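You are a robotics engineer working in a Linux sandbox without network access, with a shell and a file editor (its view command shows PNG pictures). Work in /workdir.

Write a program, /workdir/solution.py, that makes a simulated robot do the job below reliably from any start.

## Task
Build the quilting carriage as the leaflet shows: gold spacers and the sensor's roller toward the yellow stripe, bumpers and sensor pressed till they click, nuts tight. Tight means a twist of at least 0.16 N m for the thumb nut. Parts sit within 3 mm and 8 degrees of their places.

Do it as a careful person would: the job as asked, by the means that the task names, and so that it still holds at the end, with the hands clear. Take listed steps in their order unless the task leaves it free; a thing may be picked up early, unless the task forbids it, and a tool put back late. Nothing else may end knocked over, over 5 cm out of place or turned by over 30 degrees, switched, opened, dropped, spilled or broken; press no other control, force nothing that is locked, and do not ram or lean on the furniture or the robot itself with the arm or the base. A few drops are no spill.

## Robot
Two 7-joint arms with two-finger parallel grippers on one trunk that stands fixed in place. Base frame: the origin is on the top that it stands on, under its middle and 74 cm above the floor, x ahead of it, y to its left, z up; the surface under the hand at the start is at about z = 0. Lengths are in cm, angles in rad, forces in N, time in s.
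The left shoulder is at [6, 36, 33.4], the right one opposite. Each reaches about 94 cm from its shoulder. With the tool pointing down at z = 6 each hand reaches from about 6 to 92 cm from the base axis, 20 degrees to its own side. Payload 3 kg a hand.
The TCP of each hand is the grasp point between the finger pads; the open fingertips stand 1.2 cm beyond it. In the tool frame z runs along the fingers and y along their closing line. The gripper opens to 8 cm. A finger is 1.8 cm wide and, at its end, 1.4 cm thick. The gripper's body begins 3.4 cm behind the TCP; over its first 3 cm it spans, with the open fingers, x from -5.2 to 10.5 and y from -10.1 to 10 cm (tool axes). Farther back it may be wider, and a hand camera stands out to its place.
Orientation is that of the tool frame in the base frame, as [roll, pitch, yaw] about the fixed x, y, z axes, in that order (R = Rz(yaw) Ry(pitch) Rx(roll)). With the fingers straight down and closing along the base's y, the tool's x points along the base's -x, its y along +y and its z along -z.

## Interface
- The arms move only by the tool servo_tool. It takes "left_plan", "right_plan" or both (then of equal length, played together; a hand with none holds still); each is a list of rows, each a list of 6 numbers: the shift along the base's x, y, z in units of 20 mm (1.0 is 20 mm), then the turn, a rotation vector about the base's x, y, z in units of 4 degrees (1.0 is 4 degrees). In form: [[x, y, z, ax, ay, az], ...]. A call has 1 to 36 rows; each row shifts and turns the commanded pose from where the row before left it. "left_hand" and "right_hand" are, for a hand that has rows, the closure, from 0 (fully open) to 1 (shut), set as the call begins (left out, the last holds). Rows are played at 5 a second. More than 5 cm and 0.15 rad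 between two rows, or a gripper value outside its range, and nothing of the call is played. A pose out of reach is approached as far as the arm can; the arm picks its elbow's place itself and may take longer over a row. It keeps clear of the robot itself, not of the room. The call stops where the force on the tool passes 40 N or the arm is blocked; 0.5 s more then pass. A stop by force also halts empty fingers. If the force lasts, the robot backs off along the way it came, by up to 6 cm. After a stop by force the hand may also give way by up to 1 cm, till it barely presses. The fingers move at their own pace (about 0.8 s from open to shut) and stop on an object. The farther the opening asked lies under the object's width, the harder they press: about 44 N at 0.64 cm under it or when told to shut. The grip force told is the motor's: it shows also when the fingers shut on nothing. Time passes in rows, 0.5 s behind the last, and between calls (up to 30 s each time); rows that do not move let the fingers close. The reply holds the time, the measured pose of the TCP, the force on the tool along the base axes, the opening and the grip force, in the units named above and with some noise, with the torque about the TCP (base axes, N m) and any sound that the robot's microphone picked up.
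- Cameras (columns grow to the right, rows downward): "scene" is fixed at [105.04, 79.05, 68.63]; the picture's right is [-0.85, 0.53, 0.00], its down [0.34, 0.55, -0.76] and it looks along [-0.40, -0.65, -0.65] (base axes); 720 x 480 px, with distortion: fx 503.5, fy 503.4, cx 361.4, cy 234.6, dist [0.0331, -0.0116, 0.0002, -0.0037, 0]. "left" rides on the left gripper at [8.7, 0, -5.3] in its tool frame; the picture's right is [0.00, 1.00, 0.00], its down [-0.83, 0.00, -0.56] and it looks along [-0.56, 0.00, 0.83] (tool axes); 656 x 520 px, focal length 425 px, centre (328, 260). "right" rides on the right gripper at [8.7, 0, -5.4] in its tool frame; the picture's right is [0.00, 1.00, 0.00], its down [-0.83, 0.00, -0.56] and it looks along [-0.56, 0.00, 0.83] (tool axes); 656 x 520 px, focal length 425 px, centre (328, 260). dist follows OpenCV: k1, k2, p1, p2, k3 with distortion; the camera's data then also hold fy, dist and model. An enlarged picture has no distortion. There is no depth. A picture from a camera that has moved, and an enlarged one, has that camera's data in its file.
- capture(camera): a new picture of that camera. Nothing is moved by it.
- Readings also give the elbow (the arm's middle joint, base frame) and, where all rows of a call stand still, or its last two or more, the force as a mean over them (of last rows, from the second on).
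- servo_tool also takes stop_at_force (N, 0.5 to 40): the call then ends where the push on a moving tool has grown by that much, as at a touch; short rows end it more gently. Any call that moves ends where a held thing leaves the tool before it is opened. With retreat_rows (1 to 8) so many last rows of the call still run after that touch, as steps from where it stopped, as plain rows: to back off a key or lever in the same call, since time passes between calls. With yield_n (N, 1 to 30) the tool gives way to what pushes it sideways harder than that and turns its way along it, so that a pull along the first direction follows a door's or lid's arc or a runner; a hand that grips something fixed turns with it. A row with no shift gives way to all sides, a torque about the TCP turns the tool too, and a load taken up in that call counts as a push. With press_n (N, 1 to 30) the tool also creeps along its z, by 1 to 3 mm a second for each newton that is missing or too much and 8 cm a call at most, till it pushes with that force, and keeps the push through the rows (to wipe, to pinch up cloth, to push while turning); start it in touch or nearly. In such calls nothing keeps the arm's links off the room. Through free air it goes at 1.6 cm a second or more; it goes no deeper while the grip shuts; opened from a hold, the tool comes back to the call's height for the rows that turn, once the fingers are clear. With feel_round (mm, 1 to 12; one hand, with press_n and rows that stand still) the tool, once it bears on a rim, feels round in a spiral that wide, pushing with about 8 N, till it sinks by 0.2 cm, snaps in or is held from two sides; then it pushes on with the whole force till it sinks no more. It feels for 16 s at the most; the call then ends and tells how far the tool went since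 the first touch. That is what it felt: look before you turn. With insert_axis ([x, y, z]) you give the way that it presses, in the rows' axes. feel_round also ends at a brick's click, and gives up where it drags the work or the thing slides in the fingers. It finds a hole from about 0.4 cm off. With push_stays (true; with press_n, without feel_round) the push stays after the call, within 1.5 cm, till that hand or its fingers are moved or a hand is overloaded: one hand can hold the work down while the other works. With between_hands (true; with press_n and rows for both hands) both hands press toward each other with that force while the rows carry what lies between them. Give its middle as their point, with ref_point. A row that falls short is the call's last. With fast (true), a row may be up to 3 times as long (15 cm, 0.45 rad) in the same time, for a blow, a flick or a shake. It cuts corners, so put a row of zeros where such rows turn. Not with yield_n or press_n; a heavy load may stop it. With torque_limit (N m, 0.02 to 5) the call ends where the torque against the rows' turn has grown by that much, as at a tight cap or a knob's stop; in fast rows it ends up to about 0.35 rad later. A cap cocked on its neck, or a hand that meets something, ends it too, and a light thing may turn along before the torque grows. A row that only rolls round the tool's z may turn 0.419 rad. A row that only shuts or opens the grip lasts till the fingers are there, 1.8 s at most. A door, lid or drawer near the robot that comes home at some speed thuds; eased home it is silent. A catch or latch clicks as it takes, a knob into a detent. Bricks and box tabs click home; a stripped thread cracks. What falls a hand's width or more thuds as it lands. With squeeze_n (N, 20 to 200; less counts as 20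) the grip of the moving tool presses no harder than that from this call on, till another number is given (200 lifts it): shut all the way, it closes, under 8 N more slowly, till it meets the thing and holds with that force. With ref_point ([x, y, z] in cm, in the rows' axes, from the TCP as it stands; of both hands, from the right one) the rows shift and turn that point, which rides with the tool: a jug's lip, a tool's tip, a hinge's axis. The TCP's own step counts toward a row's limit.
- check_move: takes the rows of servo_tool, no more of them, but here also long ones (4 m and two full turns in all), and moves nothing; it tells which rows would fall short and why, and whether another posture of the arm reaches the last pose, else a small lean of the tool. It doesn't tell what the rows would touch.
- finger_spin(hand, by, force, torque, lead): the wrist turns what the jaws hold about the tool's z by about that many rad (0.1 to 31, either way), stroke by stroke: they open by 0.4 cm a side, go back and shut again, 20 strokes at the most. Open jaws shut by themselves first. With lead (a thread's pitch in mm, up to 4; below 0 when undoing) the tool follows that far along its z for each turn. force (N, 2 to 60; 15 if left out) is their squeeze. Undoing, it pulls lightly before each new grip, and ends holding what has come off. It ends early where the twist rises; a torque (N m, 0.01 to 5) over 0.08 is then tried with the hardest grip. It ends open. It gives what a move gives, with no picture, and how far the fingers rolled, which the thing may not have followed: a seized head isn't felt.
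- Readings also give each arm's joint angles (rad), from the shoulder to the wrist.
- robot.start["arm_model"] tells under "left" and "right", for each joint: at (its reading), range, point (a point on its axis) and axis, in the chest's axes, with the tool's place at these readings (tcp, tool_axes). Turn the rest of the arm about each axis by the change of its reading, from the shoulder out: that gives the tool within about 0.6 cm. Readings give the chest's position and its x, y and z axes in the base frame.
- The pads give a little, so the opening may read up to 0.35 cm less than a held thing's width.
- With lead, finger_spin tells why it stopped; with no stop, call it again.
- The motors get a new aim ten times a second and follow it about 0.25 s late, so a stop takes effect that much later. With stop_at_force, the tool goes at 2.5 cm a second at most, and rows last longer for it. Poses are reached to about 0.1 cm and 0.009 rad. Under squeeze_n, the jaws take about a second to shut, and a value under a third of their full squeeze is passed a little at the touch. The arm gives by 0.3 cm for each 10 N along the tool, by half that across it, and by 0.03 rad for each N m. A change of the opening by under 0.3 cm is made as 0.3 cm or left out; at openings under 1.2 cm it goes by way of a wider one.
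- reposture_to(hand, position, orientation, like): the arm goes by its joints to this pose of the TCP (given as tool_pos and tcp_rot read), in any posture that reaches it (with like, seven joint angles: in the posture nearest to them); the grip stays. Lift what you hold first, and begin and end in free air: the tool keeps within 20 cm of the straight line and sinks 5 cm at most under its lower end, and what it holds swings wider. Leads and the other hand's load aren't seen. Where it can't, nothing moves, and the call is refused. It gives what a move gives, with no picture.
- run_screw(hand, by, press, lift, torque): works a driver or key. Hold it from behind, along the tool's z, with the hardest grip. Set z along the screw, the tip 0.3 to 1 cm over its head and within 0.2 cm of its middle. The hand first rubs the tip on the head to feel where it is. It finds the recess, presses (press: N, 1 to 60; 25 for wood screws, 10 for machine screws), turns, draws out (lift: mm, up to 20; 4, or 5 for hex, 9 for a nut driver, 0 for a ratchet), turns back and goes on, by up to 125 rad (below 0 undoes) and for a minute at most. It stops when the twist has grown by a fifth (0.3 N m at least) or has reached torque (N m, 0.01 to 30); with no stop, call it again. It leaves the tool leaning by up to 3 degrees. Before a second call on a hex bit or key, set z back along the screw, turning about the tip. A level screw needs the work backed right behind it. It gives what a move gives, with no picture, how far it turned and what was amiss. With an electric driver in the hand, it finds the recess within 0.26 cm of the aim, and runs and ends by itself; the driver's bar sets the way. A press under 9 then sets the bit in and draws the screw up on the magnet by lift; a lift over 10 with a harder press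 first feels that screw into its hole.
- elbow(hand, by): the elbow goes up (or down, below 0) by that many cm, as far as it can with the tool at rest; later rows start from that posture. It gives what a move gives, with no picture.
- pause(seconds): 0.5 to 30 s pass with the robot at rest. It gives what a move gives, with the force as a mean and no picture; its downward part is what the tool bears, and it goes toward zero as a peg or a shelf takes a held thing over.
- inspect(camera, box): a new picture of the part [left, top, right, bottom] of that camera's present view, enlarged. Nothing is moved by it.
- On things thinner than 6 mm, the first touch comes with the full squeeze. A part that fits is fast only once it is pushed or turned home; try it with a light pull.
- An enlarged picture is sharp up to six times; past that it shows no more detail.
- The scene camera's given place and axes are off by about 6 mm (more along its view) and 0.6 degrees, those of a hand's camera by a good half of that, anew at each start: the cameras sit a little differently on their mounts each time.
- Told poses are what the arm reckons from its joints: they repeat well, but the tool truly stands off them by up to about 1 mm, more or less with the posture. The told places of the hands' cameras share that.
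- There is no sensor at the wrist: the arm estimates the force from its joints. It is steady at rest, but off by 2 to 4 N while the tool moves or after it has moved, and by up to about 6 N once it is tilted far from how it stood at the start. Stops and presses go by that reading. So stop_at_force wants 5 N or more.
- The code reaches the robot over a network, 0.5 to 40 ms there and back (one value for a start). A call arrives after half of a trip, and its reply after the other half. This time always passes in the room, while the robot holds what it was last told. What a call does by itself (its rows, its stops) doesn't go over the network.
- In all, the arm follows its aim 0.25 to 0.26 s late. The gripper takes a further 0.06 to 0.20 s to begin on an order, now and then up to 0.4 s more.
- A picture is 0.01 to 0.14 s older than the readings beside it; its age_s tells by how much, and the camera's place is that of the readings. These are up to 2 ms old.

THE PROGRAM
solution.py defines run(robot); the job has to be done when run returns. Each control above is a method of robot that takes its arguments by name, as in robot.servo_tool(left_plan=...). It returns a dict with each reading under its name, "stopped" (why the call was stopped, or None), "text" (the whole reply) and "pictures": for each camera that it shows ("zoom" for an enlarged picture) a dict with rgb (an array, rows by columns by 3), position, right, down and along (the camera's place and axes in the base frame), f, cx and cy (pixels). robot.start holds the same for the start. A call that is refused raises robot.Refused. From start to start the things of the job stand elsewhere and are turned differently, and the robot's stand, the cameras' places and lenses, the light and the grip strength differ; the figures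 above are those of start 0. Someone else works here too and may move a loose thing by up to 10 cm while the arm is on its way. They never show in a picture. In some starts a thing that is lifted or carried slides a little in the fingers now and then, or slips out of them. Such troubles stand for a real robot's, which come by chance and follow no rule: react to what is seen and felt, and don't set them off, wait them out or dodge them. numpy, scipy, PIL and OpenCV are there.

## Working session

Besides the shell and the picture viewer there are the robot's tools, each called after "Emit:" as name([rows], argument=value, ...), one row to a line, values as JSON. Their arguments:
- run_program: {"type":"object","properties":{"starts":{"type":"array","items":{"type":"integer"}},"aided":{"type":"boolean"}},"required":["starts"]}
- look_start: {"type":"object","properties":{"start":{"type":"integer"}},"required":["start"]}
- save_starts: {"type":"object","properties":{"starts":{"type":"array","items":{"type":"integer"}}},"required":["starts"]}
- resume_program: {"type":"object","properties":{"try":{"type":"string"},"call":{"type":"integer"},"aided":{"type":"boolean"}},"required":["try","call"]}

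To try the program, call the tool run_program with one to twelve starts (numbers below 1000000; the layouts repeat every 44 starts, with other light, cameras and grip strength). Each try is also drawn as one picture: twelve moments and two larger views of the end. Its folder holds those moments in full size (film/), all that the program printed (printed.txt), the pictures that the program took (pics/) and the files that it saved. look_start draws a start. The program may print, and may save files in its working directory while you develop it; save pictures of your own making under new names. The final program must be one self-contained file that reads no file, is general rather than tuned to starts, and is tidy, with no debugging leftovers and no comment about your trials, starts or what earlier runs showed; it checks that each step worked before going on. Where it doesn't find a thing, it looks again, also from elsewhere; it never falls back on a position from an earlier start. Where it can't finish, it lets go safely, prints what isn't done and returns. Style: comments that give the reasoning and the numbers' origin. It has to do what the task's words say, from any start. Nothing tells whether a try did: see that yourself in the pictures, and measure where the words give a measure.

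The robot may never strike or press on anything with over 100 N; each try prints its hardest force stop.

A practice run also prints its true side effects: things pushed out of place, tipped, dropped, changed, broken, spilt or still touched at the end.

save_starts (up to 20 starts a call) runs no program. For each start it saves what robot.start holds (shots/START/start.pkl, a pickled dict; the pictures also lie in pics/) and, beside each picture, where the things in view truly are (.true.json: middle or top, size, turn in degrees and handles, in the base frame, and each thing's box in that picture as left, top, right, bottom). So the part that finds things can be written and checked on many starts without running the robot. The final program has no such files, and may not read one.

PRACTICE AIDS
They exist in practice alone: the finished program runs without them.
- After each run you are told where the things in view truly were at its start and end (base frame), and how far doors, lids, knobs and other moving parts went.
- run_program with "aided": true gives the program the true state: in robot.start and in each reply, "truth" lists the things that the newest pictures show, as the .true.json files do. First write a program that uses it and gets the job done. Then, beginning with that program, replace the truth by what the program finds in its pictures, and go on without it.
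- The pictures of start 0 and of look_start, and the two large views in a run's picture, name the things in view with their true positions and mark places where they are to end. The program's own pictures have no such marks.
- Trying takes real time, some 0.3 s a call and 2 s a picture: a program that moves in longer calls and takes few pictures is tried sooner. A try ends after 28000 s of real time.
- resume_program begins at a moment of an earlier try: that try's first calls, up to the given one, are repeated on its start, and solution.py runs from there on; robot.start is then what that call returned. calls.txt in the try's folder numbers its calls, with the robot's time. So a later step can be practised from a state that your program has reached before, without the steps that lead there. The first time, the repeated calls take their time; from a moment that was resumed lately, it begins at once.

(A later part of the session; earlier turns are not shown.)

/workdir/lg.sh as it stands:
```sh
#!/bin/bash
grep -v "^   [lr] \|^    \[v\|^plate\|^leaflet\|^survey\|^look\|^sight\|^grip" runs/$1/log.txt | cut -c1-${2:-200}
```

Emit:
run_program(starts=[173,148,133,140,142,145,146,149,150,154,162,163], aided=false)

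```text
start 173: the program ran to its end; ended at 1633 s after 875 calls; force stops 0; side effects: none; picture: runs/031_start173/film.png
truly, at the start (base frame, cm): carriage plate middle [56.0, 14.0, 2.5], turned 90.0 degrees; hexagonal spacer middle [45.8, -9.1, 1.4], turned -82.0 degrees; steel washer middle [64.4, 34.5, 2.2], turned 90.0 degrees; grooved wheel middle [50.9, -19.6, 1.6], turned 86.0 degrees; hexagonal spacer middle [50.8, -4.6, 1.4], turned -100.0 degrees; grooved wheel middle [73.6, 15.7, 0.8], turned -100.0 degrees; steel washer middle [58.8, 34.5, 2.2], turned 90.0 degrees; round spacer middle [42.0, -27.5, 0.6], turned 21.0 degrees; steel washer middle [53.2, 34.5, 2.2], turned 90.0 degrees; grooved wheel middle [56.5, -8.9, 1.6], turned 153.0 degrees; round spacer middle [71.2, 4.3, 0.6], turned -101.0 degrees; grooved wheel middle [65.6, -29.3, 0.8], turned -19.0 degrees; steel washer middle [47.6, 34.5, 2.2], turned 90.0 degrees; thumb nut middle [43.3, 42.2, 1.1], turned -72.0 degrees; stitch sensor middle [50.9, 47.3, 2.2], turned 90.0 degrees; thumb nut middle [58.8, 40.3, 2.0], turned 90.0 degrees
truly, at the end (base frame, cm): carriage plate middle [55.2, 14.4, 2.5], turned 90.0 degrees; steel washer middle [60.7, 6.9, 4.0], turned 87.0 degrees; grooved wheel middle [49.8, 21.9, 3.0], turned 86.0 degrees; grooved wheel middle [60.8, 21.8, 3.0], turned -101.0 degrees; steel washer middle [60.9, 21.8, 4.0], turned 89.0 degrees; steel washer middle [49.7, 6.9, 4.0], turned 88.0 degrees; grooved wheel middle [60.7, 6.9, 3.0], turned 152.0 degrees; grooved wheel middle [49.7, 6.9, 3.0], turned -20.0 degrees; steel washer middle [49.9, 21.9, 4.0], turned 86.0 degrees; thumb nut middle [49.8, 21.9, 5.0], turned -32.0 degrees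; stitch sensor middle [56.3, 14.3, 2.0], turned 89.0 degrees; thumb nut middle [60.8, 21.8, 5.0], turned 56.0 degrees; thumb nut middle [60.7, 6.8, 5.0], turned -166.0 degrees; rubber bumper middle [55.1, 2.8, 1.6], turned 135.0 degrees; thumb nut middle [49.7, 6.9, 5.0], turned 50.0 degrees; rubber bumper middle [55.3, 26.0, 1.6], turned 89.0 degrees
fitted: sensor at (0, 0) on the plate
fitted: bumper at (0, -11.6) on the plate
fitted: bumper at (0, 11.6) on the plate
trouble: a gold spacer has been moved
fitted: gold spacer at (5.5, 7.5) on the plate
fitted: gold spacer at (5.5, -7.5) on the plate
fitted: round spacer at (-5.5, 7.5) on the plate
trouble: a part slipped out of the fingers
fitted: round spacer at (-5.5, -7.5) on the plate
fitted: wheel at (5.5, 7.5) on the plate
fitted: wheel at (5.5, -7.5) on the plate
fitted: wheel at (-5.5, 7.5) on the plate
fitted: wheel at (-5.5, -7.5) on the plate
fitted: washer at (5.5, 7.5) on the plate
fitted: washer at (5.5, -7.5) on the plate
fitted: washer at (-5.5, 7.5) on the plate
fitted: washer at (-5.5, -7.5) on the plate
fitted: thumb nut at (5.5, 7.5) on the plate
trouble: a thumb nut did not go onto its stud
fitted: thumb nut at (5.5, -7.5) on the plate
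fitted: thumb nut at (-5.5, 7.5) on the plate
fitted: thumb nut at (-5.5, -7.5) on the plate
the carriage is built

start 148: the program ran to its end; ended at 1655 s after 832 calls; force stops 0; side effects: none; picture: runs/031_start148/film.png
truly, at the start (base frame, cm): carriage plate middle [41.9, -1.8, 2.5], turned 50.0 degrees; hexagonal spacer middle [9.7, -11.8, 0.6], turned -85.0 degrees; steel washer middle [62.9, 7.1, 2.2], turned 45.0 degrees; grooved wheel middle [14.1, -22.6, 1.6], turned 45.0 degrees; hexagonal spacer middle [55.8, -12.4, 0.6], turned 67.0 degrees; grooved wheel middle [22.3, -1.8, 0.8], turned 145.0 degrees; steel washer middle [58.9, 11.1, 2.2], turned 45.0 degrees; round spacer middle [46.2, -21.0, 0.6], turned 142.0 degrees; steel washer middle [54.9, 15.1, 2.2], turned 45.0 degrees; grooved wheel middle [34.6, -31.7, 0.8], turned -54.0 degrees; round spacer middle [27.0, -29.6, 1.4], turned 151.0 degrees; grooved wheel middle [28.4, -19.7, 1.6], turned 163.0 degrees; steel washer middle [51.0, 19.0, 2.2], turned 45.0 degrees; thumb nut middle [56.2, 33.4, 0.8], turned -141.0 degrees; stitch sensor middle [62.4, 25.7, 2.2], turned 45.0 degrees; thumb nut middle [63.0, 15.2, 2.0], turned 45.0 degrees
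truly, at the end (base frame, cm): carriage plate middle [41.4, -1.3, 2.5], turned 47.0 degrees; steel washer middle [40.3, -10.5, 4.0], turned 40.0 degrees; grooved wheel middle [32.3, -3.1, 3.0], turned 51.0 degrees; grooved wheel middle [50.4, 0.5, 3.0], turned 141.0 degrees; steel washer middle [50.4, 0.5, 4.0], turned 43.0 degrees; steel washer middle [32.3, -3.1, 4.0], turned 36.0 degrees; grooved wheel middle [42.4, 8.0, 3.0], turned -56.0 degrees; grooved wheel middle [40.3, -10.5, 3.0], turned 160.0 degrees; steel washer middle [42.4, 7.9, 4.0], turned 34.0 degrees; thumb nut middle [32.2, -3.1, 5.0], turned -81.0 degrees; stitch sensor middle [42.2, -2.1, 2.0], turned 48.0 degrees; thumb nut middle [40.4, -10.6, 5.0], turned 88.0 degrees; thumb nut middle [42.4, 7.9, 5.0], turned 167.0 degrees; rubber bumper middle [49.2, 7.2, 1.6], turned 73.0 degrees; thumb nut middle [50.5, 0.5, 5.0], turned -77.0 degrees; rubber bumper middle [33.5, -9.9, 1.6], turned 72.0 degrees
fitted: sensor at (0, 0) on the plate
fitted: bumper at (0, -11.6) on the plate
fitted: bumper at (0, 11.6) on the plate
fitted: gold spacer at (5.5, 7.5) on the plate
fitted: gold spacer at (5.5, -7.5) on the plate
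fitted: round spacer at (-5.5, 7.5) on the plate
trouble: a round spacer has been moved
fitted: round spacer at (-5.5, -7.5) on the plate
fitted: wheel at (5.5, 7.5) on the plate
fitted: wheel at (5.5, -7.5) on the plate
fitted: wheel at (-5.5, 7.5) on the plate
fitted: wheel at (-5.5, -7.5) on the plate
fitted: washer at (5.5, 7.5) on the plate
fitted: washer at (5.5, -7.5) on the plate
fitted: washer at (-5.5, 7.5) on the plate
fitted: washer at (-5.5, -7.5) on the plate
fitted: thumb nut at (5.5, 7.5) on the plate
fitted: thumb nut at (5.5, -7.5) on the plate
fitted: thumb nut at (-5.5, 7.5) on the plate
fitted: thumb nut at (-5.5, -7.5) on the plate
the carriage is built

start 133: the program ran to its end; ended at 1484 s after 721 calls; force stops 0; side effects: none; picture: runs/031_start133/film.png
truly, at the start (base frame, cm): carriage plate middle [55.7, 15.2, 2.5], turned 88.0 degrees; hexagonal spacer middle [70.6, 21.0, 0.6], turned -11.0 degrees; steel washer middle [64.4, 34.5, 2.2], turned 90.0 degrees; grooved wheel middle [51.2, -20.1, 1.6], turned 93.0 degrees; hexagonal spacer middle [45.8, -16.5, 1.4], turned -4.0 degrees; grooved wheel middle [68.4, -8.2, 1.3], turned 103.0 degrees; steel washer middle [58.8, 34.5, 2.2], turned 90.0 degrees; round spacer middle [61.5, -9.1, 1.4], turned -96.0 degrees; steel washer middle [53.2, 34.5, 2.2], turned 90.0 degrees; grooved wheel middle [64.2, -31.0, 0.8], turned 40.0 degrees; round spacer middle [51.9, -1.1, 0.9], turned 5.0 degrees; grooved wheel middle [70.7, 9.0, 0.8], turned -52.0 degrees; steel washer middle [47.6, 34.5, 2.2], turned 90.0 degrees; thumb nut middle [45.3, 55.9, 0.8], turned -165.0 degrees; stitch sensor middle [50.9, 47.3, 2.2], turned 90.0 degrees; thumb nut middle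 [58.8, 40.3, 2.0], turned 90.0 degrees
truly, at the end (base frame, cm): carriage plate middle [55.0, 15.4, 2.5], turned 87.0 degrees; steel washer middle [60.0, 7.7, 4.0], turned 90.0 degrees; grooved wheel middle [49.8, 23.2, 3.0], turned 93.0 degrees; grooved wheel middle [60.0, 7.7, 3.0], turned 99.0 degrees; steel washer middle [60.8, 22.7, 4.0], turned 91.0 degrees; steel washer middle [49.1, 8.2, 4.0], turned 90.0 degrees; grooved wheel middle [49.1, 8.2, 3.0], turned 40.0 degrees; grooved wheel middle [60.8, 22.7, 3.0], turned -51.0 degrees; steel washer middle [49.8, 23.1, 4.0], turned 91.0 degrees; thumb nut middle [49.1, 8.2, 5.0], turned -91.0 degrees; stitch sensor middle [56.1, 15.4, 2.0], turned 87.0 degrees; thumb nut middle [60.8, 22.6, 5.0], turned 135.0 degrees; thumb nut middle [60.1, 7.6, 5.0], turned -151.0 degrees; rubber bumper middle [54.4, 3.8, 1.6], turned -166.0 degrees; thumb nut middle [49.8, 23.2, 5.0], turned 116.0 degrees; rubber bumper middle [55.6, 27.0, 1.6], turned 136.0 degrees
fitted: sensor at (0, 0) on the plate
fitted: bumper at (0, -11.6) on the plate
fitted: bumper at (0, 11.6) on the plate
fitted: gold spacer at (5.5, 7.5) on the plate
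fitted: gold spacer at (5.5, -7.5) on the plate
fitted: round spacer at (-5.5, 7.5) on the plate
fitted: round spacer at (-5.5, -7.5) on the plate
fitted: wheel at (5.5, 7.5) on the plate
fitted: wheel at (5.5, -7.5) on the plate
fitted: wheel at (-5.5, 7.5) on the plate
fitted: wheel at (-5.5, -7.5) on the plate
fitted: washer at (5.5, 7.5) on the plate
fitted: washer at (5.5, -7.5) on the plate
fitted: washer at (-5.5, 7.5) on the plate
fitted: washer at (-5.5, -7.5) on the plate
fitted: thumb nut at (5.5, 7.5) on the plate
fitted: thumb nut at (5.5, -7.5) on the plate
fitted: thumb nut at (-5.5, 7.5) on the plate
fitted: thumb nut at (-5.5, -7.5) on the plate
the carriage is built

start 140: the program ran to its end; ended at 1488 s after 728 calls; force stops 0; side effects: none; picture: runs/031_start140/film.png
truly, at the start (base frame, cm): carriage plate middle [57.5, 12.9, 2.5], turned 85.0 degrees; hexagonal spacer middle [72.6, -30.5, 0.6], turned 96.0 degrees; steel washer middle [64.4, 34.5, 2.2], turned 90.0 degrees; grooved wheel middle [51.0, -21.0, 1.6], turned 90.0 degrees; hexagonal spacer middle [61.8, -22.9, 1.4], turned 83.0 degrees; grooved wheel middle [59.6, -14.9, 1.6], turned 142.0 degrees; steel washer middle [58.8, 34.5, 2.2], turned 90.0 degrees; round spacer middle [71.8, -18.2, 0.6], turned -10.0 degrees; steel washer middle [53.2, 34.5, 2.2], turned 90.0 degrees; grooved wheel middle [71.3, 7.9, 0.8], turned -2.0 degrees; round spacer middle [42.6, 6.0, 0.6], turned -102.0 degrees; grooved wheel middle [72.1, -9.7, 0.8], turned -28.0 degrees; steel washer middle [47.6, 34.5, 2.2], turned 90.0 degrees; thumb nut middle [43.4, 45.7, 1.3], turned -56.0 degrees; stitch sensor middle [50.9, 47.3, 2.2], turned 90.0 degrees; thumb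 nut middle [58.8, 40.3, 2.0], turned 90.0 degrees
truly, at the end (base frame, cm): carriage plate middle [56.6, 13.1, 2.5], turned 84.0 degrees; grooved wheel middle [50.4, 6.2, 3.0], turned 89.0 degrees; grooved wheel middle [51.9, 21.1, 3.0], turned 142.0 degrees; steel washer middle [61.3, 5.1, 4.0], turned 112.0 degrees; grooved wheel middle [62.8, 20.0, 3.0], turned -1.0 degrees; grooved wheel middle [61.3, 5.1, 3.0], turned -30.0 degrees; steel washer middle [50.4, 6.2, 4.0], turned 89.0 degrees; thumb nut middle [62.9, 20.0, 5.0], turned -69.0 degrees; stitch sensor middle [57.7, 13.0, 2.0], turned 84.0 degrees; thumb nut middle [50.4, 6.2, 5.0], turned -166.0 degrees; thumb nut middle [51.9, 21.1, 5.0], turned 124.0 degrees; rubber bumper middle [55.5, 1.5, 1.6], turned 149.0 degrees; thumb nut middle [61.4, 5.1, 5.0], turned -76.0 degrees; rubber bumper middle [57.8, 24.6, 1.6], turned 133.0 degrees; nut rack board middle [55.9, 41.4, 1.2], turned 90.0 degrees; yellow t-shirt middle [17.8, 72.2, -0.1], its own corners (two of the hem, then the upper outer ends) [[41.0, 55.9, 0.2], [41.0, 89.2, 0.2], [6.6, 90.4, -8.7], [6.4, 47.3, 0.3]], the middle of its top edge [-2.4, 72.5, 0.2], 100% lying open
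fitted: sensor at (0, 0) on the plate
fitted: bumper at (0, -11.6) on the plate
fitted: bumper at (0, 11.6) on the plate
fitted: gold spacer at (5.5, 7.5) on the plate
fitted: gold spacer at (5.5, -7.5) on the plate
fitted: round spacer at (-5.5, 7.5) on the plate
fitted: round spacer at (-5.5, -7.5) on the plate
fitted: wheel at (5.5, 7.5) on the plate
fitted: wheel at (5.5, -7.5) on the plate
fitted: wheel at (-5.5, 7.5) on the plate
fitted: wheel at (-5.5, -7.5) on the plate
fitted: washer at (5.5, 7.5) on the plate
fitted: washer at (5.5, -7.5) on the plate
fitted: washer at (-5.5, 7.5) on the plate
fitted: washer at (-5.5, -7.5) on the plate
fitted: thumb nut at (5.5, 7.5) on the plate
fitted: thumb nut at (5.5, -7.5) on the plate
fitted: thumb nut at (-5.5, 7.5) on the plate
fitted: thumb nut at (-5.5, -7.5) on the plate
the carriage is built

start 142: the program ran to its end; ended at 1485 s after 747 calls; force stops 0; side effects: none; picture: runs/031_start142/film.png
truly, at the start (base frame, cm): carriage plate middle [56.7, 15.8, 2.5], turned 87.0 degrees; hexagonal spacer middle [44.2, -3.2, 1.1], turned -163.0 degrees; steel washer middle [64.4, 34.5, 2.2], turned 90.0 degrees; grooved wheel middle [51.0, -21.0, 1.6], turned 90.0 degrees; hexagonal spacer middle [73.3, 18.3, 0.6], turned 163.0 degrees; grooved wheel middle [55.7, -33.8, 0.8], turned 78.0 degrees; steel washer middle [58.8, 34.5, 2.2], turned 90.0 degrees; round spacer middle [71.0, 6.8, 0.6], turned 47.0 degrees; steel washer middle [53.2, 34.5, 2.2], turned 90.0 degrees; grooved wheel middle [62.0, -23.7, 1.6], turned -15.0 degrees; round spacer middle [48.5, -11.0, 1.4], turned -35.0 degrees; grooved wheel middle [71.5, -19.2, 0.8], turned -49.0 degrees; steel washer middle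 [47.6, 34.5, 2.2], turned 90.0 degrees; thumb nut middle [55.2, 55.1, 0.8], turned -85.0 degrees; stitch sensor middle [50.9, 47.3, 2.2], turned 90.0 degrees; thumb nut middle [58.8, 40.3, 2.0], turned 90.0 degrees
truly, at the end (base frame, cm): carriage plate middle [55.8, 16.0, 2.5], turned 86.0 degrees; grooved wheel middle [60.8, 8.2, 3.0], turned 89.0 degrees; grooved wheel middle [49.8, 8.9, 3.0], turned 79.0 degrees; steel washer middle [60.8, 8.2, 4.0], turned 89.0 degrees; steel washer middle [50.9, 23.9, 4.0], turned 89.0 degrees; grooved wheel middle [50.9, 23.8, 3.0], turned -15.0 degrees; grooved wheel middle [61.8, 23.1, 3.0], turned -65.0 degrees; steel washer middle [49.9, 8.9, 4.0], turned 91.0 degrees; thumb nut middle [49.8, 8.9, 5.0], turned 3.0 degrees; stitch sensor middle [56.9, 15.9, 2.0], turned 86.0 degrees; thumb nut middle [60.8, 8.2, 5.0], turned 119.0 degrees; thumb nut middle [50.8, 23.9, 5.0], turned -136.0 degrees; rubber bumper middle [56.6, 27.6, 1.6], turned 119.0 degrees; thumb nut middle [61.8, 23.1, 5.0], turned -9.0 degrees; rubber bumper middle [55.0, 4.4, 1.6], turned -165.0 degrees; nut rack board middle [56.0, 41.6, 1.2], turned 90.0 degrees
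fitted: sensor at (0, 0) on the plate
fitted: bumper at (0, -11.6) on the plate
fitted: bumper at (0, 11.6) on the plate
fitted: gold spacer at (5.5, 7.5) on the plate
fitted: gold spacer at (5.5, -7.5) on the plate
fitted: round spacer at (-5.5, 7.5) on the plate
fitted: round spacer at (-5.5, -7.5) on the plate
fitted: wheel at (5.5, 7.5) on the plate
fitted: wheel at (5.5, -7.5) on the plate
fitted: wheel at (-5.5, 7.5) on the plate
fitted: wheel at (-5.5, -7.5) on the plate
fitted: washer at (5.5, 7.5) on the plate
fitted: washer at (5.5, -7.5) on the plate
fitted: washer at (-5.5, 7.5) on the plate
fitted: washer at (-5.5, -7.5) on the plate
fitted: thumb nut at (5.5, 7.5) on the plate
fitted: thumb nut at (5.5, -7.5) on the plate
fitted: thumb nut at (-5.5, 7.5) on the plate
fitted: thumb nut at (-5.5, -7.5) on the plate
the carriage is built

start 145: the program ran to its end; ended at 1517 s after 748 calls; force stops 0; side effects: none; picture: runs/031_start145/film.png
truly, at the start (base frame, cm): carriage plate middle [55.5, 13.9, 2.5], turned 95.0 degrees; hexagonal spacer middle [70.7, 7.5, 0.6], turned -94.0 degrees; steel washer middle [64.4, 34.5, 2.2], turned 90.0 degrees; grooved wheel middle [51.0, -21.0, 1.6], turned 90.0 degrees; hexagonal spacer middle [71.4, -10.0, 0.6], turned -169.0 degrees; grooved wheel middle [40.2, 0.9, 0.8], turned -8.0 degrees; steel washer middle [58.8, 34.5, 2.2], turned 90.0 degrees; round spacer middle [70.7, -22.7, 0.6], turned 49.0 degrees; steel washer middle [53.2, 34.5, 2.2], turned 90.0 degrees; grooved wheel middle [32.7, -14.4, 0.8], turned 126.0 degrees; round spacer middle [51.3, -3.7, 1.4], turned -68.0 degrees; grooved wheel middle [66.7, -32.6, 0.8], turned -67.0 degrees; steel washer middle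 [47.6, 34.5, 2.2], turned 90.0 degrees; thumb nut middle [45.1, 53.9, 0.8], turned 14.0 degrees; stitch sensor middle [50.9, 47.3, 2.2], turned 90.0 degrees; thumb nut middle [58.8, 40.3, 2.0], turned 90.0 degrees
truly, at the end (base frame, cm): carriage plate middle [54.8, 14.1, 2.5], turned 95.0 degrees; steel washer middle [61.0, 7.1, 4.0], turned 90.0 degrees; grooved wheel middle [61.0, 7.1, 3.0], turned 90.0 degrees; grooved wheel middle [59.6, 22.0, 3.0], turned -8.0 degrees; steel washer middle [59.7, 22.0, 4.0], turned 90.0 degrees; steel washer middle [50.0, 6.2, 4.0], turned 90.0 degrees; grooved wheel middle [48.7, 21.0, 3.0], turned 126.0 degrees; grooved wheel middle [50.0, 6.2, 3.0], turned -68.0 degrees; steel washer middle [48.7, 21.0, 4.0], turned 81.0 degrees; thumb nut middle [50.0, 6.1, 5.0], turned 89.0 degrees; stitch sensor middle [55.9, 14.2, 2.0], turned 95.0 degrees; thumb nut middle [59.7, 22.0, 5.0], turned 75.0 degrees; thumb nut middle [61.0, 7.1, 5.0], turned -151.0 degrees; rubber bumper middle [53.8, 25.6, 1.6], turned 134.0 degrees; thumb nut middle [48.7, 21.1, 5.0], turned 116.0 degrees; rubber bumper middle [55.8, 2.5, 1.6], turned -165.0 degrees
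fitted: sensor at (0, 0) on the plate
fitted: bumper at (0, -11.6) on the plate
fitted: bumper at (0, 11.6) on the plate
trouble: a gold spacer has been moved
fitted: gold spacer at (5.5, 7.5) on the plate
fitted: gold spacer at (5.5, -7.5) on the plate
fitted: round spacer at (-5.5, 7.5) on the plate
fitted: round spacer at (-5.5, -7.5) on the plate
fitted: wheel at (5.5, 7.5) on the plate
fitted: wheel at (5.5, -7.5) on the plate
fitted: wheel at (-5.5, 7.5) on the plate
fitted: wheel at (-5.5, -7.5) on the plate
fitted: washer at (5.5, 7.5) on the plate
fitted: washer at (5.5, -7.5) on the plate
fitted: washer at (-5.5, 7.5) on the plate
fitted: washer at (-5.5, -7.5) on the plate
fitted: thumb nut at (5.5, 7.5) on the plate
fitted: thumb nut at (5.5, -7.5) on the plate
fitted: thumb nut at (-5.5, 7.5) on the plate
fitted: thumb nut at (-5.5, -7.5) on the plate
the carriage is built

start 146: the program ran to its end; ended at 1473 s after 739 calls; force stops 0; side effects: none; picture: runs/031_start146/film.png
truly, at the start (base frame, cm): carriage plate middle [56.0, 14.0, 2.5], turned 90.0 degrees; hexagonal spacer middle [34.1, -24.5, 0.6], turned -22.0 degrees; steel washer middle [64.4, 34.5, 2.2], turned 90.0 degrees; grooved wheel middle [51.8, -20.7, 1.6], turned 90.0 degrees; hexagonal spacer middle [73.2, 15.6, 0.6], turned 127.0 degrees; grooved wheel middle [69.1, -16.7, 1.4], turned -34.0 degrees; steel washer middle [58.8, 34.5, 2.2], turned 90.0 degrees; round spacer middle [68.3, 8.0, 0.6], turned 109.0 degrees; steel washer middle [53.2, 34.5, 2.2], turned 90.0 degrees; grooved wheel middle [61.5, -30.0, 0.8], turned -14.0 degrees; round spacer middle [59.2, -21.7, 1.4], turned 134.0 degrees; grooved wheel middle [68.8, -4.4, 1.5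], turned -53.0 degrees; steel washer middle [47.6, 34.5, 2.2], turned 90.0 degrees; thumb nut middle [69.7, 52.6, 0.8], turned -2.0 degrees; stitch sensor middle [50.9, 47.3, 2.2], turned 90.0 degrees; thumb nut middle [58.8, 40.3, 2.0], turned 90.0 degrees
truly, at the end (base frame, cm): carriage plate middle [55.4, 14.2, 2.5], turned 90.0 degrees; steel washer middle [60.9, 6.7, 4.0], turned 98.0 degrees; grooved wheel middle [50.0, 21.7, 3.0], turned 89.0 degrees; grooved wheel middle [60.9, 6.6, 3.0], turned -34.0 degrees; steel washer middle [50.0, 21.7, 4.0], turned 89.0 degrees; grooved wheel middle [49.8, 6.7, 3.0], turned -15.0 degrees; grooved wheel middle [60.9, 21.7, 3.0], turned -51.0 degrees; steel washer middle [49.9, 6.8, 4.0], turned 97.0 degrees; thumb nut middle [49.8, 6.7, 5.0], turned 89.0 degrees; stitch sensor middle [56.5, 14.2, 2.0], turned 90.0 degrees; thumb nut middle [60.9, 21.6, 5.0], turned 90.0 degrees; thumb nut middle [60.8, 6.6, 5.0], turned -166.0 degrees; rubber bumper middle [55.5, 25.8, 1.6], turned 164.0 degrees; thumb nut middle [49.9, 21.7, 5.0], turned 73.0 degrees; rubber bumper middle [55.3, 2.6, 1.6], turned -166.0 degrees; nut rack board middle [56.0, 41.5, 1.2], turned 90.0 degrees
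fitted: sensor at (0, 0) on the plate
fitted: bumper at (0, -11.6) on the plate
fitted: bumper at (0, 11.6) on the plate
fitted: gold spacer at (5.5, 7.5) on the plate
fitted: gold spacer at (5.5, -7.5) on the plate
fitted: round spacer at (-5.5, 7.5) on the plate
fitted: round spacer at (-5.5, -7.5) on the plate
fitted: wheel at (5.5, 7.5) on the plate
fitted: wheel at (5.5, -7.5) on the plate
fitted: wheel at (-5.5, 7.5) on the plate
fitted: wheel at (-5.5, -7.5) on the plate
fitted: washer at (5.5, 7.5) on the plate
fitted: washer at (5.5, -7.5) on the plate
fitted: washer at (-5.5, 7.5) on the plate
fitted: washer at (-5.5, -7.5) on the plate
fitted: thumb nut at (5.5, 7.5) on the plate
fitted: thumb nut at (5.5, -7.5) on the plate
fitted: thumb nut at (-5.5, 7.5) on the plate
fitted: thumb nut at (-5.5, -7.5) on the plate
the carriage is built

start 149: the program ran to its end; ended at 1424 s after 708 calls; force stops 1, the hardest at 40 N; side effects: none; picture: runs/031_start149/film.png
truly, at the start (base frame, cm): carriage plate middle [56.7, 12.4, 2.5], turned 92.0 degrees; hexagonal spacer middle [43.3, 2.1, 0.6], turned 151.0 degrees; steel washer middle [64.4, 34.5, 2.2], turned 90.0 degrees; grooved wheel middle [52.2, -20.6, 1.6], turned 90.0 degrees; hexagonal spacer middle [43.4, 11.4, 0.6], turned -166.0 degrees; grooved wheel middle [37.3, -18.0, 0.8], turned 66.0 degrees; steel washer middle [58.8, 34.5, 2.2], turned 90.0 degrees; round spacer middle [41.4, 7.0, 0.6], turned -22.0 degrees; steel washer middle [53.2, 34.5, 2.2], turned 90.0 degrees; grooved wheel middle [71.2, 12.3, 0.8], turned -62.0 degrees; round spacer middle [59.0, -29.2, 0.6], turned 38.0 degrees; grooved wheel middle [72.7, -22.6, 0.8], turned -14.0 degrees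; steel washer middle [47.6, 34.5, 2.2], turned 90.0 degrees; thumb nut middle [65.5, 43.4, 2.0], turned 3.0 degrees; stitch sensor middle [50.9, 47.3, 2.2], turned 90.0 degrees; thumb nut middle [58.8, 40.3, 2.0], turned 90.0 degrees
truly, at the end (base frame, cm): carriage plate middle [56.1, 12.6, 2.5], turned 93.0 degrees; grooved wheel middle [61.9, 5.4, 3.0], turned 92.0 degrees; grooved wheel middle [50.2, 19.9, 3.0], turned 67.0 degrees; steel washer middle [61.9, 5.4, 4.0], turned 88.0 degrees; steel washer middle [50.3, 19.9, 4.0], turned 90.0 degrees; grooved wheel middle [61.2, 20.4, 3.0], turned -61.0 degrees; grooved wheel middle [50.9, 4.9, 3.0], turned -13.0 degrees; steel washer middle [50.9, 4.9, 4.0], turned 100.0 degrees; thumb nut middle [50.9, 4.9, 5.0], turned 91.0 degrees; stitch sensor middle [57.2, 12.7, 2.0], turned 93.0 degrees; thumb nut middle [61.9, 5.4, 5.0], turned -120.0 degrees; thumb nut middle [50.2, 19.9, 5.0], turned -161.0 degrees; rubber bumper middle [55.5, 24.2, 1.6], turned 103.0 degrees; thumb nut middle [61.2, 20.4, 5.0], turned 169.0 degrees; rubber bumper middle [56.6, 1.0, 1.6], turned 90.0 degrees; nut rack board middle [56.1, 41.5, 1.2], turned 90.0 degrees
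fitted: sensor at (0, 0) on the plate
fitted: bumper at (0, -11.6) on the plate
fitted: bumper at (0, 11.6) on the plate
fitted: gold spacer at (5.5, 7.5) on the plate
fitted: gold spacer at (5.5, -7.5) on the plate
trouble: a round spacer has been moved
fitted: round spacer at (-5.5, 7.5) on the plate
fitted: round spacer at (-5.5, -7.5) on the plate
fitted: wheel at (5.5, 7.5) on the plate
fitted: wheel at (5.5, -7.5) on the plate
fitted: wheel at (-5.5, 7.5) on the plate
fitted: wheel at (-5.5, -7.5) on the plate
fitted: washer at (5.5, 7.5) on the plate
fitted: washer at (5.5, -7.5) on the plate
fitted: washer at (-5.5, 7.5) on the plate
fitted: washer at (-5.5, -7.5) on the plate
fitted: thumb nut at (5.5, 7.5) on the plate
fitted: thumb nut at (5.5, -7.5) on the plate
fitted: thumb nut at (-5.5, 7.5) on the plate
fitted: thumb nut at (-5.5, -7.5) on the plate
the carriage is built

start 150: the program ran to its end; ended at 1563 s after 799 calls; force stops 0; side effects: none; picture: runs/031_start150/film.png
truly, at the start (base frame, cm): carriage plate middle [56.0, 14.0, 2.5], turned 90.0 degrees; hexagonal spacer middle [36.7, -27.4, 0.6], turned -35.0 degrees; steel washer middle [64.4, 34.5, 2.2], turned 90.0 degrees; grooved wheel middle [51.0, -21.0, 1.6], turned 90.0 degrees; hexagonal spacer middle [72.6, -14.4, 0.6], turned 50.0 degrees; grooved wheel middle [65.1, -8.3, 1.6], turned 11.0 degrees; steel washer middle [58.8, 34.5, 2.2], turned 90.0 degrees; round spacer middle [53.9, -1.6, 0.6], turned -87.0 degrees; steel washer middle [53.2, 34.5, 2.2], turned 90.0 degrees; grooved wheel middle [61.5, -32.2, 0.8], turned -20.0 degrees; round spacer middle [70.9, 5.1, 0.6], turned -106.0 degrees; grooved wheel middle [45.9, -8.4, 1.6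], turned 82.0 degrees; steel washer middle [47.6, 34.5, 2.2], turned 90.0 degrees; thumb nut middle [71.0, 49.6, 0.8], turned 36.0 degrees; stitch sensor middle [50.9, 47.3, 2.2], turned 90.0 degrees; thumb nut middle [58.8, 40.3, 2.0], turned 90.0 degrees
truly, at the end (base frame, cm): carriage plate middle [55.4, 14.2, 2.5], turned 89.0 degrees; steel washer middle [60.8, 6.7, 4.0], turned 89.0 degrees; grooved wheel middle [50.0, 21.8, 3.0], turned 89.0 degrees; grooved wheel middle [61.0, 21.7, 3.0], turned 10.0 degrees; steel washer middle [49.8, 6.8, 4.0], turned 90.0 degrees; grooved wheel middle [49.8, 6.8, 3.0], turned -30.0 degrees; grooved wheel middle [60.8, 6.7, 3.0], turned 82.0 degrees; thumb nut middle [49.8, 6.8, 5.0], turned 151.0 degrees; stitch sensor middle [56.5, 14.2, 2.0], turned 89.0 degrees; thumb nut middle [61.0, 21.7, 5.0], turned 76.0 degrees; thumb nut middle [60.8, 6.7, 5.0], turned -153.0 degrees; rubber bumper middle [55.3, 2.6, 1.6], turned 119.0 degrees; thumb nut middle [50.0, 21.8, 5.0], turned -110.0 degrees; rubber bumper middle [55.5, 25.8, 1.6], turned 134.0 degrees; nut rack board middle [56.1, 41.6, 1.2], turned 90.0 degrees; yellow t-shirt middle [17.8, 72.2, -0.1], its own corners (two of the hem, then the upper outer ends) [[41.0, 55.9, 0.2], [41.0, 89.2, 0.2], [6.6, 90.4, -8.7], [6.4, 47.3, 0.3]], the middle of its top edge [-2.4, 72.5, 0.2], 100% lying open
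fitted: sensor at (0, 0) on the plate
fitted: bumper at (0, -11.6) on the plate
fitted: bumper at (0, 11.6) on the plate
fitted: gold spacer at (5.5, 7.5) on the plate
fitted: gold spacer at (5.5, -7.5) on the plate
fitted: round spacer at (-5.5, 7.5) on the plate
fitted: round spacer at (-5.5, -7.5) on the plate
fitted: wheel at (5.5, 7.5) on the plate
fitted: wheel at (5.5, -7.5) on the plate
fitted: wheel at (-5.5, 7.5) on the plate
trouble: a part slipped out of the fingers
fitted: wheel at (-5.5, -7.5) on the plate
fitted: washer at (5.5, 7.5) on the plate
fitted: washer at (5.5, -7.5) on the plate
fitted: washer at (-5.5, 7.5) on the plate
fitted: washer at (-5.5, -7.5) on the plate
fitted: thumb nut at (5.5, 7.5) on the plate
fitted: thumb nut at (5.5, -7.5) on the plate
fitted: thumb nut at (-5.5, 7.5) on the plate
fitted: thumb nut at (-5.5, -7.5) on the plate
the carriage is built

start 154: the program ran to its end; ended at 1450 s after 731 calls; force stops 0; side effects: none; picture: runs/031_start154/film.png
truly, at the start (base frame, cm): carriage plate middle [57.8, 16.8, 2.5], turned 90.0 degrees; hexagonal spacer middle [46.2, -10.3, 1.4], turned 111.0 degrees; steel washer middle [64.4, 34.5, 2.2], turned 90.0 degrees; grooved wheel middle [52.4, -21.1, 1.6], turned 91.0 degrees; hexagonal spacer middle [58.9, -4.7, 1.4], turned 51.0 degrees; grooved wheel middle [69.4, -19.7, 1.5], turned 147.0 degrees; steel washer middle [58.8, 34.5, 2.2], turned 90.0 degrees; round spacer middle [58.5, -34.0, 0.6], turned 152.0 degrees; steel washer middle [53.2, 34.5, 2.2], turned 90.0 degrees; grooved wheel middle [48.9, -34.0, 0.8], turned 59.0 degrees; round spacer middle [40.6, -21.1, 0.6], turned 104.0 degrees; grooved wheel middle [59.7, -19.7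, 1.6], turned 163.0 degrees; steel washer middle [47.6, 34.5, 2.2], turned 90.0 degrees; thumb nut middle [53.2, 57.3, 0.8], turned -179.0 degrees; stitch sensor middle [50.9, 47.3, 2.2], turned 90.0 degrees; thumb nut middle [58.8, 40.3, 2.0], turned 90.0 degrees
truly, at the end (base frame, cm): carriage plate middle [56.9, 16.9, 2.5], turned 89.0 degrees; steel washer middle [62.4, 24.3, 4.0], turned 83.0 degrees; grooved wheel middle [51.5, 24.4, 3.0], turned 96.0 degrees; grooved wheel middle [62.3, 9.4, 3.0], turned 147.0 degrees; steel washer middle [62.3, 9.4, 4.0], turned 87.0 degrees; steel washer middle [51.5, 24.4, 4.0], turned 89.0 degrees; grooved wheel middle [51.3, 9.5, 3.0], turned 55.0 degrees; grooved wheel middle [62.4, 24.3, 3.0], turned 162.0 degrees; steel washer middle [51.3, 9.5, 4.0], turned 90.0 degrees; thumb nut middle [51.3, 9.5, 5.0], turned -92.0 degrees; stitch sensor middle [58.0, 16.9, 2.0], turned 89.0 degrees; thumb nut middle [62.5, 24.3, 5.0], turned 89.0 degrees; thumb nut middle [51.5, 24.5, 5.0], turned 119.0 degrees; rubber bumper middle [57.0, 28.5, 1.6], turned 84.0 degrees; thumb nut middle [62.3, 9.3, 5.0], turned -121.0 degrees; rubber bumper middle [56.7, 5.3, 1.6], turned 53.0 degrees
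fitted: sensor at (0, 0) on the plate
fitted: bumper at (0, -11.6) on the plate
fitted: bumper at (0, 11.6) on the plate
fitted: gold spacer at (5.5, 7.5) on the plate
fitted: gold spacer at (5.5, -7.5) on the plate
fitted: round spacer at (-5.5, 7.5) on the plate
fitted: round spacer at (-5.5, -7.5) on the plate
fitted: wheel at (5.5, 7.5) on the plate
fitted: wheel at (5.5, -7.5) on the plate
fitted: wheel at (-5.5, 7.5) on the plate
fitted: wheel at (-5.5, -7.5) on the plate
fitted: washer at (5.5, 7.5) on the plate
fitted: washer at (5.5, -7.5) on the plate
fitted: washer at (-5.5, 7.5) on the plate
fitted: washer at (-5.5, -7.5) on the plate
fitted: thumb nut at (5.5, 7.5) on the plate
fitted: thumb nut at (5.5, -7.5) on the plate
trouble: a thumb nut has been moved
fitted: thumb nut at (-5.5, 7.5) on the plate
fitted: thumb nut at (-5.5, -7.5) on the plate
the carriage is built

start 162: the program ran to its end; ended at 1812 s after 1007 calls; force stops 0; side effects: none; picture: runs/031_start162/film.png
truly, at the start (base frame, cm): carriage plate middle [57.8, 15.6, 2.5], turned 91.0 degrees; hexagonal spacer middle [71.6, 1.6, 0.6], turned -147.0 degrees; steel washer middle [64.4, 34.5, 2.2], turned 90.0 degrees; grooved wheel middle [51.0, -21.0, 1.6], turned 90.0 degrees; hexagonal spacer middle [63.7, -22.8, 1.4], turned -66.0 degrees; grooved wheel middle [51.6, -11.5, 1.6], turned 123.0 degrees; steel washer middle [58.8, 34.5, 2.2], turned 90.0 degrees; round spacer middle [74.6, 6.7, 0.6], turned -121.0 degrees; steel washer middle [53.2, 34.5, 2.2], turned 90.0 degrees; grooved wheel middle [42.8, -5.9, 1.3], turned -114.0 degrees; round spacer middle [72.8, -8.7, 0.6], turned -42.0 degrees; grooved wheel middle [42.8, 8.8, 0.8],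 turned -70.0 degrees; steel washer middle [47.6, 34.5, 2.2], turned 90.0 degrees; thumb nut middle [50.0, 54.1, 0.8], turned -86.0 degrees; stitch sensor middle [50.9, 47.3, 2.2], turned 90.0 degrees; thumb nut middle [58.8, 40.3, 2.0], turned 90.0 degrees
truly, at the end (base frame, cm): carriage plate middle [57.2, 15.6, 2.5], turned 91.0 degrees; steel washer middle [62.6, 23.2, 4.0], turned 95.0 degrees; grooved wheel middle [51.8, 8.1, 3.0], turned 90.0 degrees; grooved wheel middle [62.8, 8.3, 3.0], turned 122.0 degrees; steel washer middle [62.8, 8.3, 4.0], turned 89.0 degrees; steel washer middle [51.7, 23.1, 4.0], turned 90.0 degrees; grooved wheel middle [51.6, 23.1, 3.0], turned -118.0 degrees; grooved wheel middle [62.6, 23.2, 3.0], turned -85.0 degrees; steel washer middle [51.8, 8.1, 4.0], turned 60.0 degrees; thumb nut middle [51.6, 23.1, 5.0], turned -14.0 degrees; stitch sensor middle [58.3, 15.7, 2.0], turned 91.0 degrees; thumb nut middle [62.6, 23.2, 5.0], turned 136.0 degrees; thumb nut middle [62.8, 8.2, 5.0], turned -150.0 degrees; rubber bumper middle [57.4, 4.0, 1.6], turned 61.0 degrees; thumb nut middle [51.8, 8.1, 5.0], turned 59.0 degrees; rubber bumper middle [57.1, 27.2, 1.6], turned 106.0 degrees
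fitted: sensor at (0, 0) on the plate
fitted: bumper at (0, -11.6) on the plate
fitted: bumper at (0, 11.6) on the plate
trouble: a gold spacer has been moved
fitted: gold spacer at (5.5, 7.5) on the plate
fitted: gold spacer at (5.5, -7.5) on the plate
trouble: a part slipped out of the fingers
trouble: the round spacer at (-5.5, 7.5) on the plate does not sit right
fitted: round spacer at (-5.5, 7.5) on the plate
fitted: round spacer at (-5.5, -7.5) on the plate
trouble: a part slipped out of the fingers
fitted: wheel at (5.5, 7.5) on the plate
fitted: wheel at (5.5, -7.5) on the plate
fitted: wheel at (-5.5, 7.5) on the plate
fitted: wheel at (-5.5, -7.5) on the plate
fitted: washer at (5.5, 7.5) on the plate
fitted: washer at (5.5, -7.5) on the plate
fitted: washer at (-5.5, 7.5) on the plate
fitted: washer at (-5.5, -7.5) on the plate
fitted: thumb nut at (5.5, 7.5) on the plate
fitted: thumb nut at (5.5, -7.5) on the plate
fitted: thumb nut at (-5.5, 7.5) on the plate
fitted: thumb nut at (-5.5, -7.5) on the plate
the carriage is built

start 163: the program ran to its end; ended at 1435 s after 697 calls; force stops 0; side effects: none; picture: runs/031_start163/film.png
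truly, at the start (base frame, cm): carriage plate middle [55.2, 12.1, 2.5], turned 91.0 degrees; hexagonal spacer middle [68.8, 8.4, 0.6], turned -86.0 degrees; steel washer middle [64.4, 34.5, 2.2], turned 90.0 degrees; grooved wheel middle [51.0, -21.0, 1.6], turned 90.0 degrees; hexagonal spacer middle [59.0, -27.3, 0.6], turned -116.0 degrees; grooved wheel middle [45.5, -29.7, 0.8], turned 93.0 degrees; steel washer middle [58.8, 34.5, 2.2], turned 90.0 degrees; round spacer middle [71.7, 14.0, 0.6], turned -11.0 degrees; steel washer middle [53.2, 34.5, 2.2], turned 90.0 degrees; grooved wheel middle [39.1, -14.0, 0.8], turned -137.0 degrees; round spacer middle [66.2, -4.2, 1.4], turned -143.0 degrees; grooved wheel middle [53.2, -10.9, 1.6], turned -29.0 degrees; steel washer middle [47.6, 34.5, 2.2], turned 90.0 degrees; thumb nut middle [57.8, 30.3, 1.0], turned -115.0 degrees; stitch sensor middle [50.9, 47.3, 2.2], turned 90.0 degrees; thumb nut middle [58.8, 40.3, 2.0], turned 90.0 degrees
truly, at the end (base frame, cm): carriage plate middle [54.5, 12.2, 2.5], turned 91.0 degrees; steel washer middle [60.1, 4.8, 4.0], turned 90.0 degrees; grooved wheel middle [60.1, 4.8, 3.0], turned 90.0 degrees; grooved wheel middle [49.1, 4.6, 3.0], turned 93.0 degrees; steel washer middle [59.8, 19.8, 4.0], turned 90.0 degrees; steel washer middle [49.1, 4.6, 4.0], turned 108.0 degrees; grooved wheel middle [48.8, 19.5, 3.0], turned -137.0 degrees; grooved wheel middle [59.8, 19.8, 3.0], turned -30.0 degrees; steel washer middle [48.8, 19.5, 4.0], turned 88.0 degrees; thumb nut middle [59.8, 19.8, 5.0], turned -33.0 degrees; stitch sensor middle [55.6, 12.2, 2.0], turned 91.0 degrees; thumb nut middle [60.1, 4.8, 5.0], turned -120.0 degrees; thumb nut middle [48.8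, 19.6, 5.0], turned 165.0 degrees; rubber bumper middle [54.7, 0.6, 1.6], turned 120.0 degrees; thumb nut middle [49.1, 4.6, 5.0], turned 76.0 degrees; rubber bumper middle [54.2, 23.8, 1.6], turned 70.0 degrees
fitted: sensor at (0, 0) on the plate
fitted: bumper at (0, -11.6) on the plate
fitted: bumper at (0, 11.6) on the plate
fitted: gold spacer at (5.5, 7.5) on the plate
fitted: gold spacer at (5.5, -7.5) on the plate
fitted: round spacer at (-5.5, 7.5) on the plate
fitted: round spacer at (-5.5, -7.5) on the plate
fitted: wheel at (5.5, 7.5) on the plate
fitted: wheel at (5.5, -7.5) on the plate
fitted: wheel at (-5.5, 7.5) on the plate
fitted: wheel at (-5.5, -7.5) on the plate
fitted: washer at (5.5, 7.5) on the plate
fitted: washer at (5.5, -7.5) on the plate
fitted: washer at (-5.5, 7.5) on the plate
fitted: washer at (-5.5, -7.5) on the plate
fitted: thumb nut at (5.5, 7.5) on the plate
fitted: thumb nut at (5.5, -7.5) on the plate
fitted: thumb nut at (-5.5, 7.5) on the plate
fitted: thumb nut at (-5.5, -7.5) on the plate
the carriage is built
```

```bash
cd /workdir; ls runs/031_start173/film | tail -4; ./lg.sh 031_start162 170 | grep -B3 -A12 "does not sit right" | head -50; echo; ./lg.sh 031_start173 170 | grep -B6 -A8 "did not go"; grep -n "40 N\|passes\|force" runs/031_start149/log.txt | grep -v "stop_at_force" | head -5; grep -h "^TIGHT" runs/031_*/log.txt | awk '{printf "%.1f ", $2}'; grep -h "^VERIFY" runs/031_*/log.txt | sed 's/ at (.*plate//' | awk '{k=$2; for(i=3;i<=NF;i++) if($i ~ /^[01]\.[0-9]+$/){v=$i;break}; if(!(k in m)||v<m[k])m[k]=v} END{for(k in m)print k,m[k]}'; grep -h "^axis" runs/031_*/log.txt | sort -k2 -n | tail -5
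```

```text
08_876s.png
09_1098s.png
10_1435s.png
11_1633s.png
===== round spacer at (-5.5, 7.5) on the plate 458.6 730
VERIFY round spacer at (-5.5, 7.5) on the plate 0.21 [ 1.36 -0.9   0.  ] 0.0 0
axis 1.69
TROUBLE the round spacer at (-5.5, 7.5) on the plate does not sit right
gap [31.26 61.61  1.  ] 20 77
gap [ 31.29 -16.16   1.  ] 19 57
gap [ 81.1  -27.06   1.  ] 12 36
gap [80.59 56.94  1.  ] 12 24
gap [81.28 -1.39  1.  ] 6 12
gap [81.12 24.61  1.  ] 6 6
===== round spacer at (-5.5, 7.5) on the plate 524.1 826
plan left [59.98 21.47  2.87] -10 0.0 2.4 0.6  (array([ 61.49, -10.72,   2.73]), 0, 0.0, 88, None) 837
plan left [ 61.5  -10.87   2.81] -87 -25.0 3.2 0.48  (array([68.36, 58.78,  1.71]), -30, 46.0, 19, None) 877
ELBOW left 0.6638127269334007 [0.363, 0.826, 0.351, 1.676, 0.216, 0.422, -1.127]
plan left [68.29 58.73  1.46] -45 0.0 3.2 3.51  None 904
VERIFY round spacer at (-5.5, 7.5) on the plate 0.78 [ 0.01 -0.01 -0.  ] 0.4 0

VERIFY thumb nut at (5.5, 7.5) on the plate 0.87 [-0.23  0.1   0.  ] 0.7 0
axis 0.04
===== thumb nut at (5.5, -7.5) on the plate 1004.2 1906
plan left [53.26 40.33  2.85] -105 0.0 3.9 0.38  None 1917
nut touch [-0.02  0.01  0.1 ]
ROUND ['the left tool went since the first touch: [-0.05, -0.01, 0.0]', 'stopped in row 3 (left hand): it sank and bears again, or is held from two sides; the commanded p
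TROUBLE a thumb nut did not go onto its stud
===== thumb nut at (5.5, -7.5) on the plate 1046.8 2020
plan left [55.82 -9.83  2.45] -120 0.0 3.9 0.38  None 2024
nut touch [-0.02  0.   -0.06]
spin 10.0 0.28 [61.31  6.7   6.37] -214 3.96 10.001 4 None 1098.0 2198
spin 10.0 0.28 [61.32  6.68  6.07] -247 4.07 10.001 4 None 1137.9 2310
spin 10.0 0.28 [61.26  6.76  5.87] -101 4.07 10.001 5 None 1187.1 2396
spin 10.0 0.28 [61.19  6.64  5.82] -122 4.07 7.61 5 the twist at the wrist rose to the torque asked for 1225.2 2466
TIGHT 37.613
37.8 37.6 37.6 37.6 37.4 37.6 37.6 37.6 37.6 37.6 37.8 37.6 37.8 37.6 37.6 37.6 37.4 37.6 37.6 37.6 39.0 39.4 39.4 37.4 37.8 37.6 37.2 37.6 37.8 37.6 37.6 37.6 37.6 37.6 37.4 37.8 37.6 37.6 37.6 37.6 37.4 37.6 37.6 37.6 37.4 37.6 37.6 37.6 gold 0.75
washer 0.79
wheel 0.75
round 0.21
bumper 0.76
thumb 0.78
sensor 0.72
axis 0.08
axis 0.08
axis 0.08
axis 0.09
axis 1.69
```

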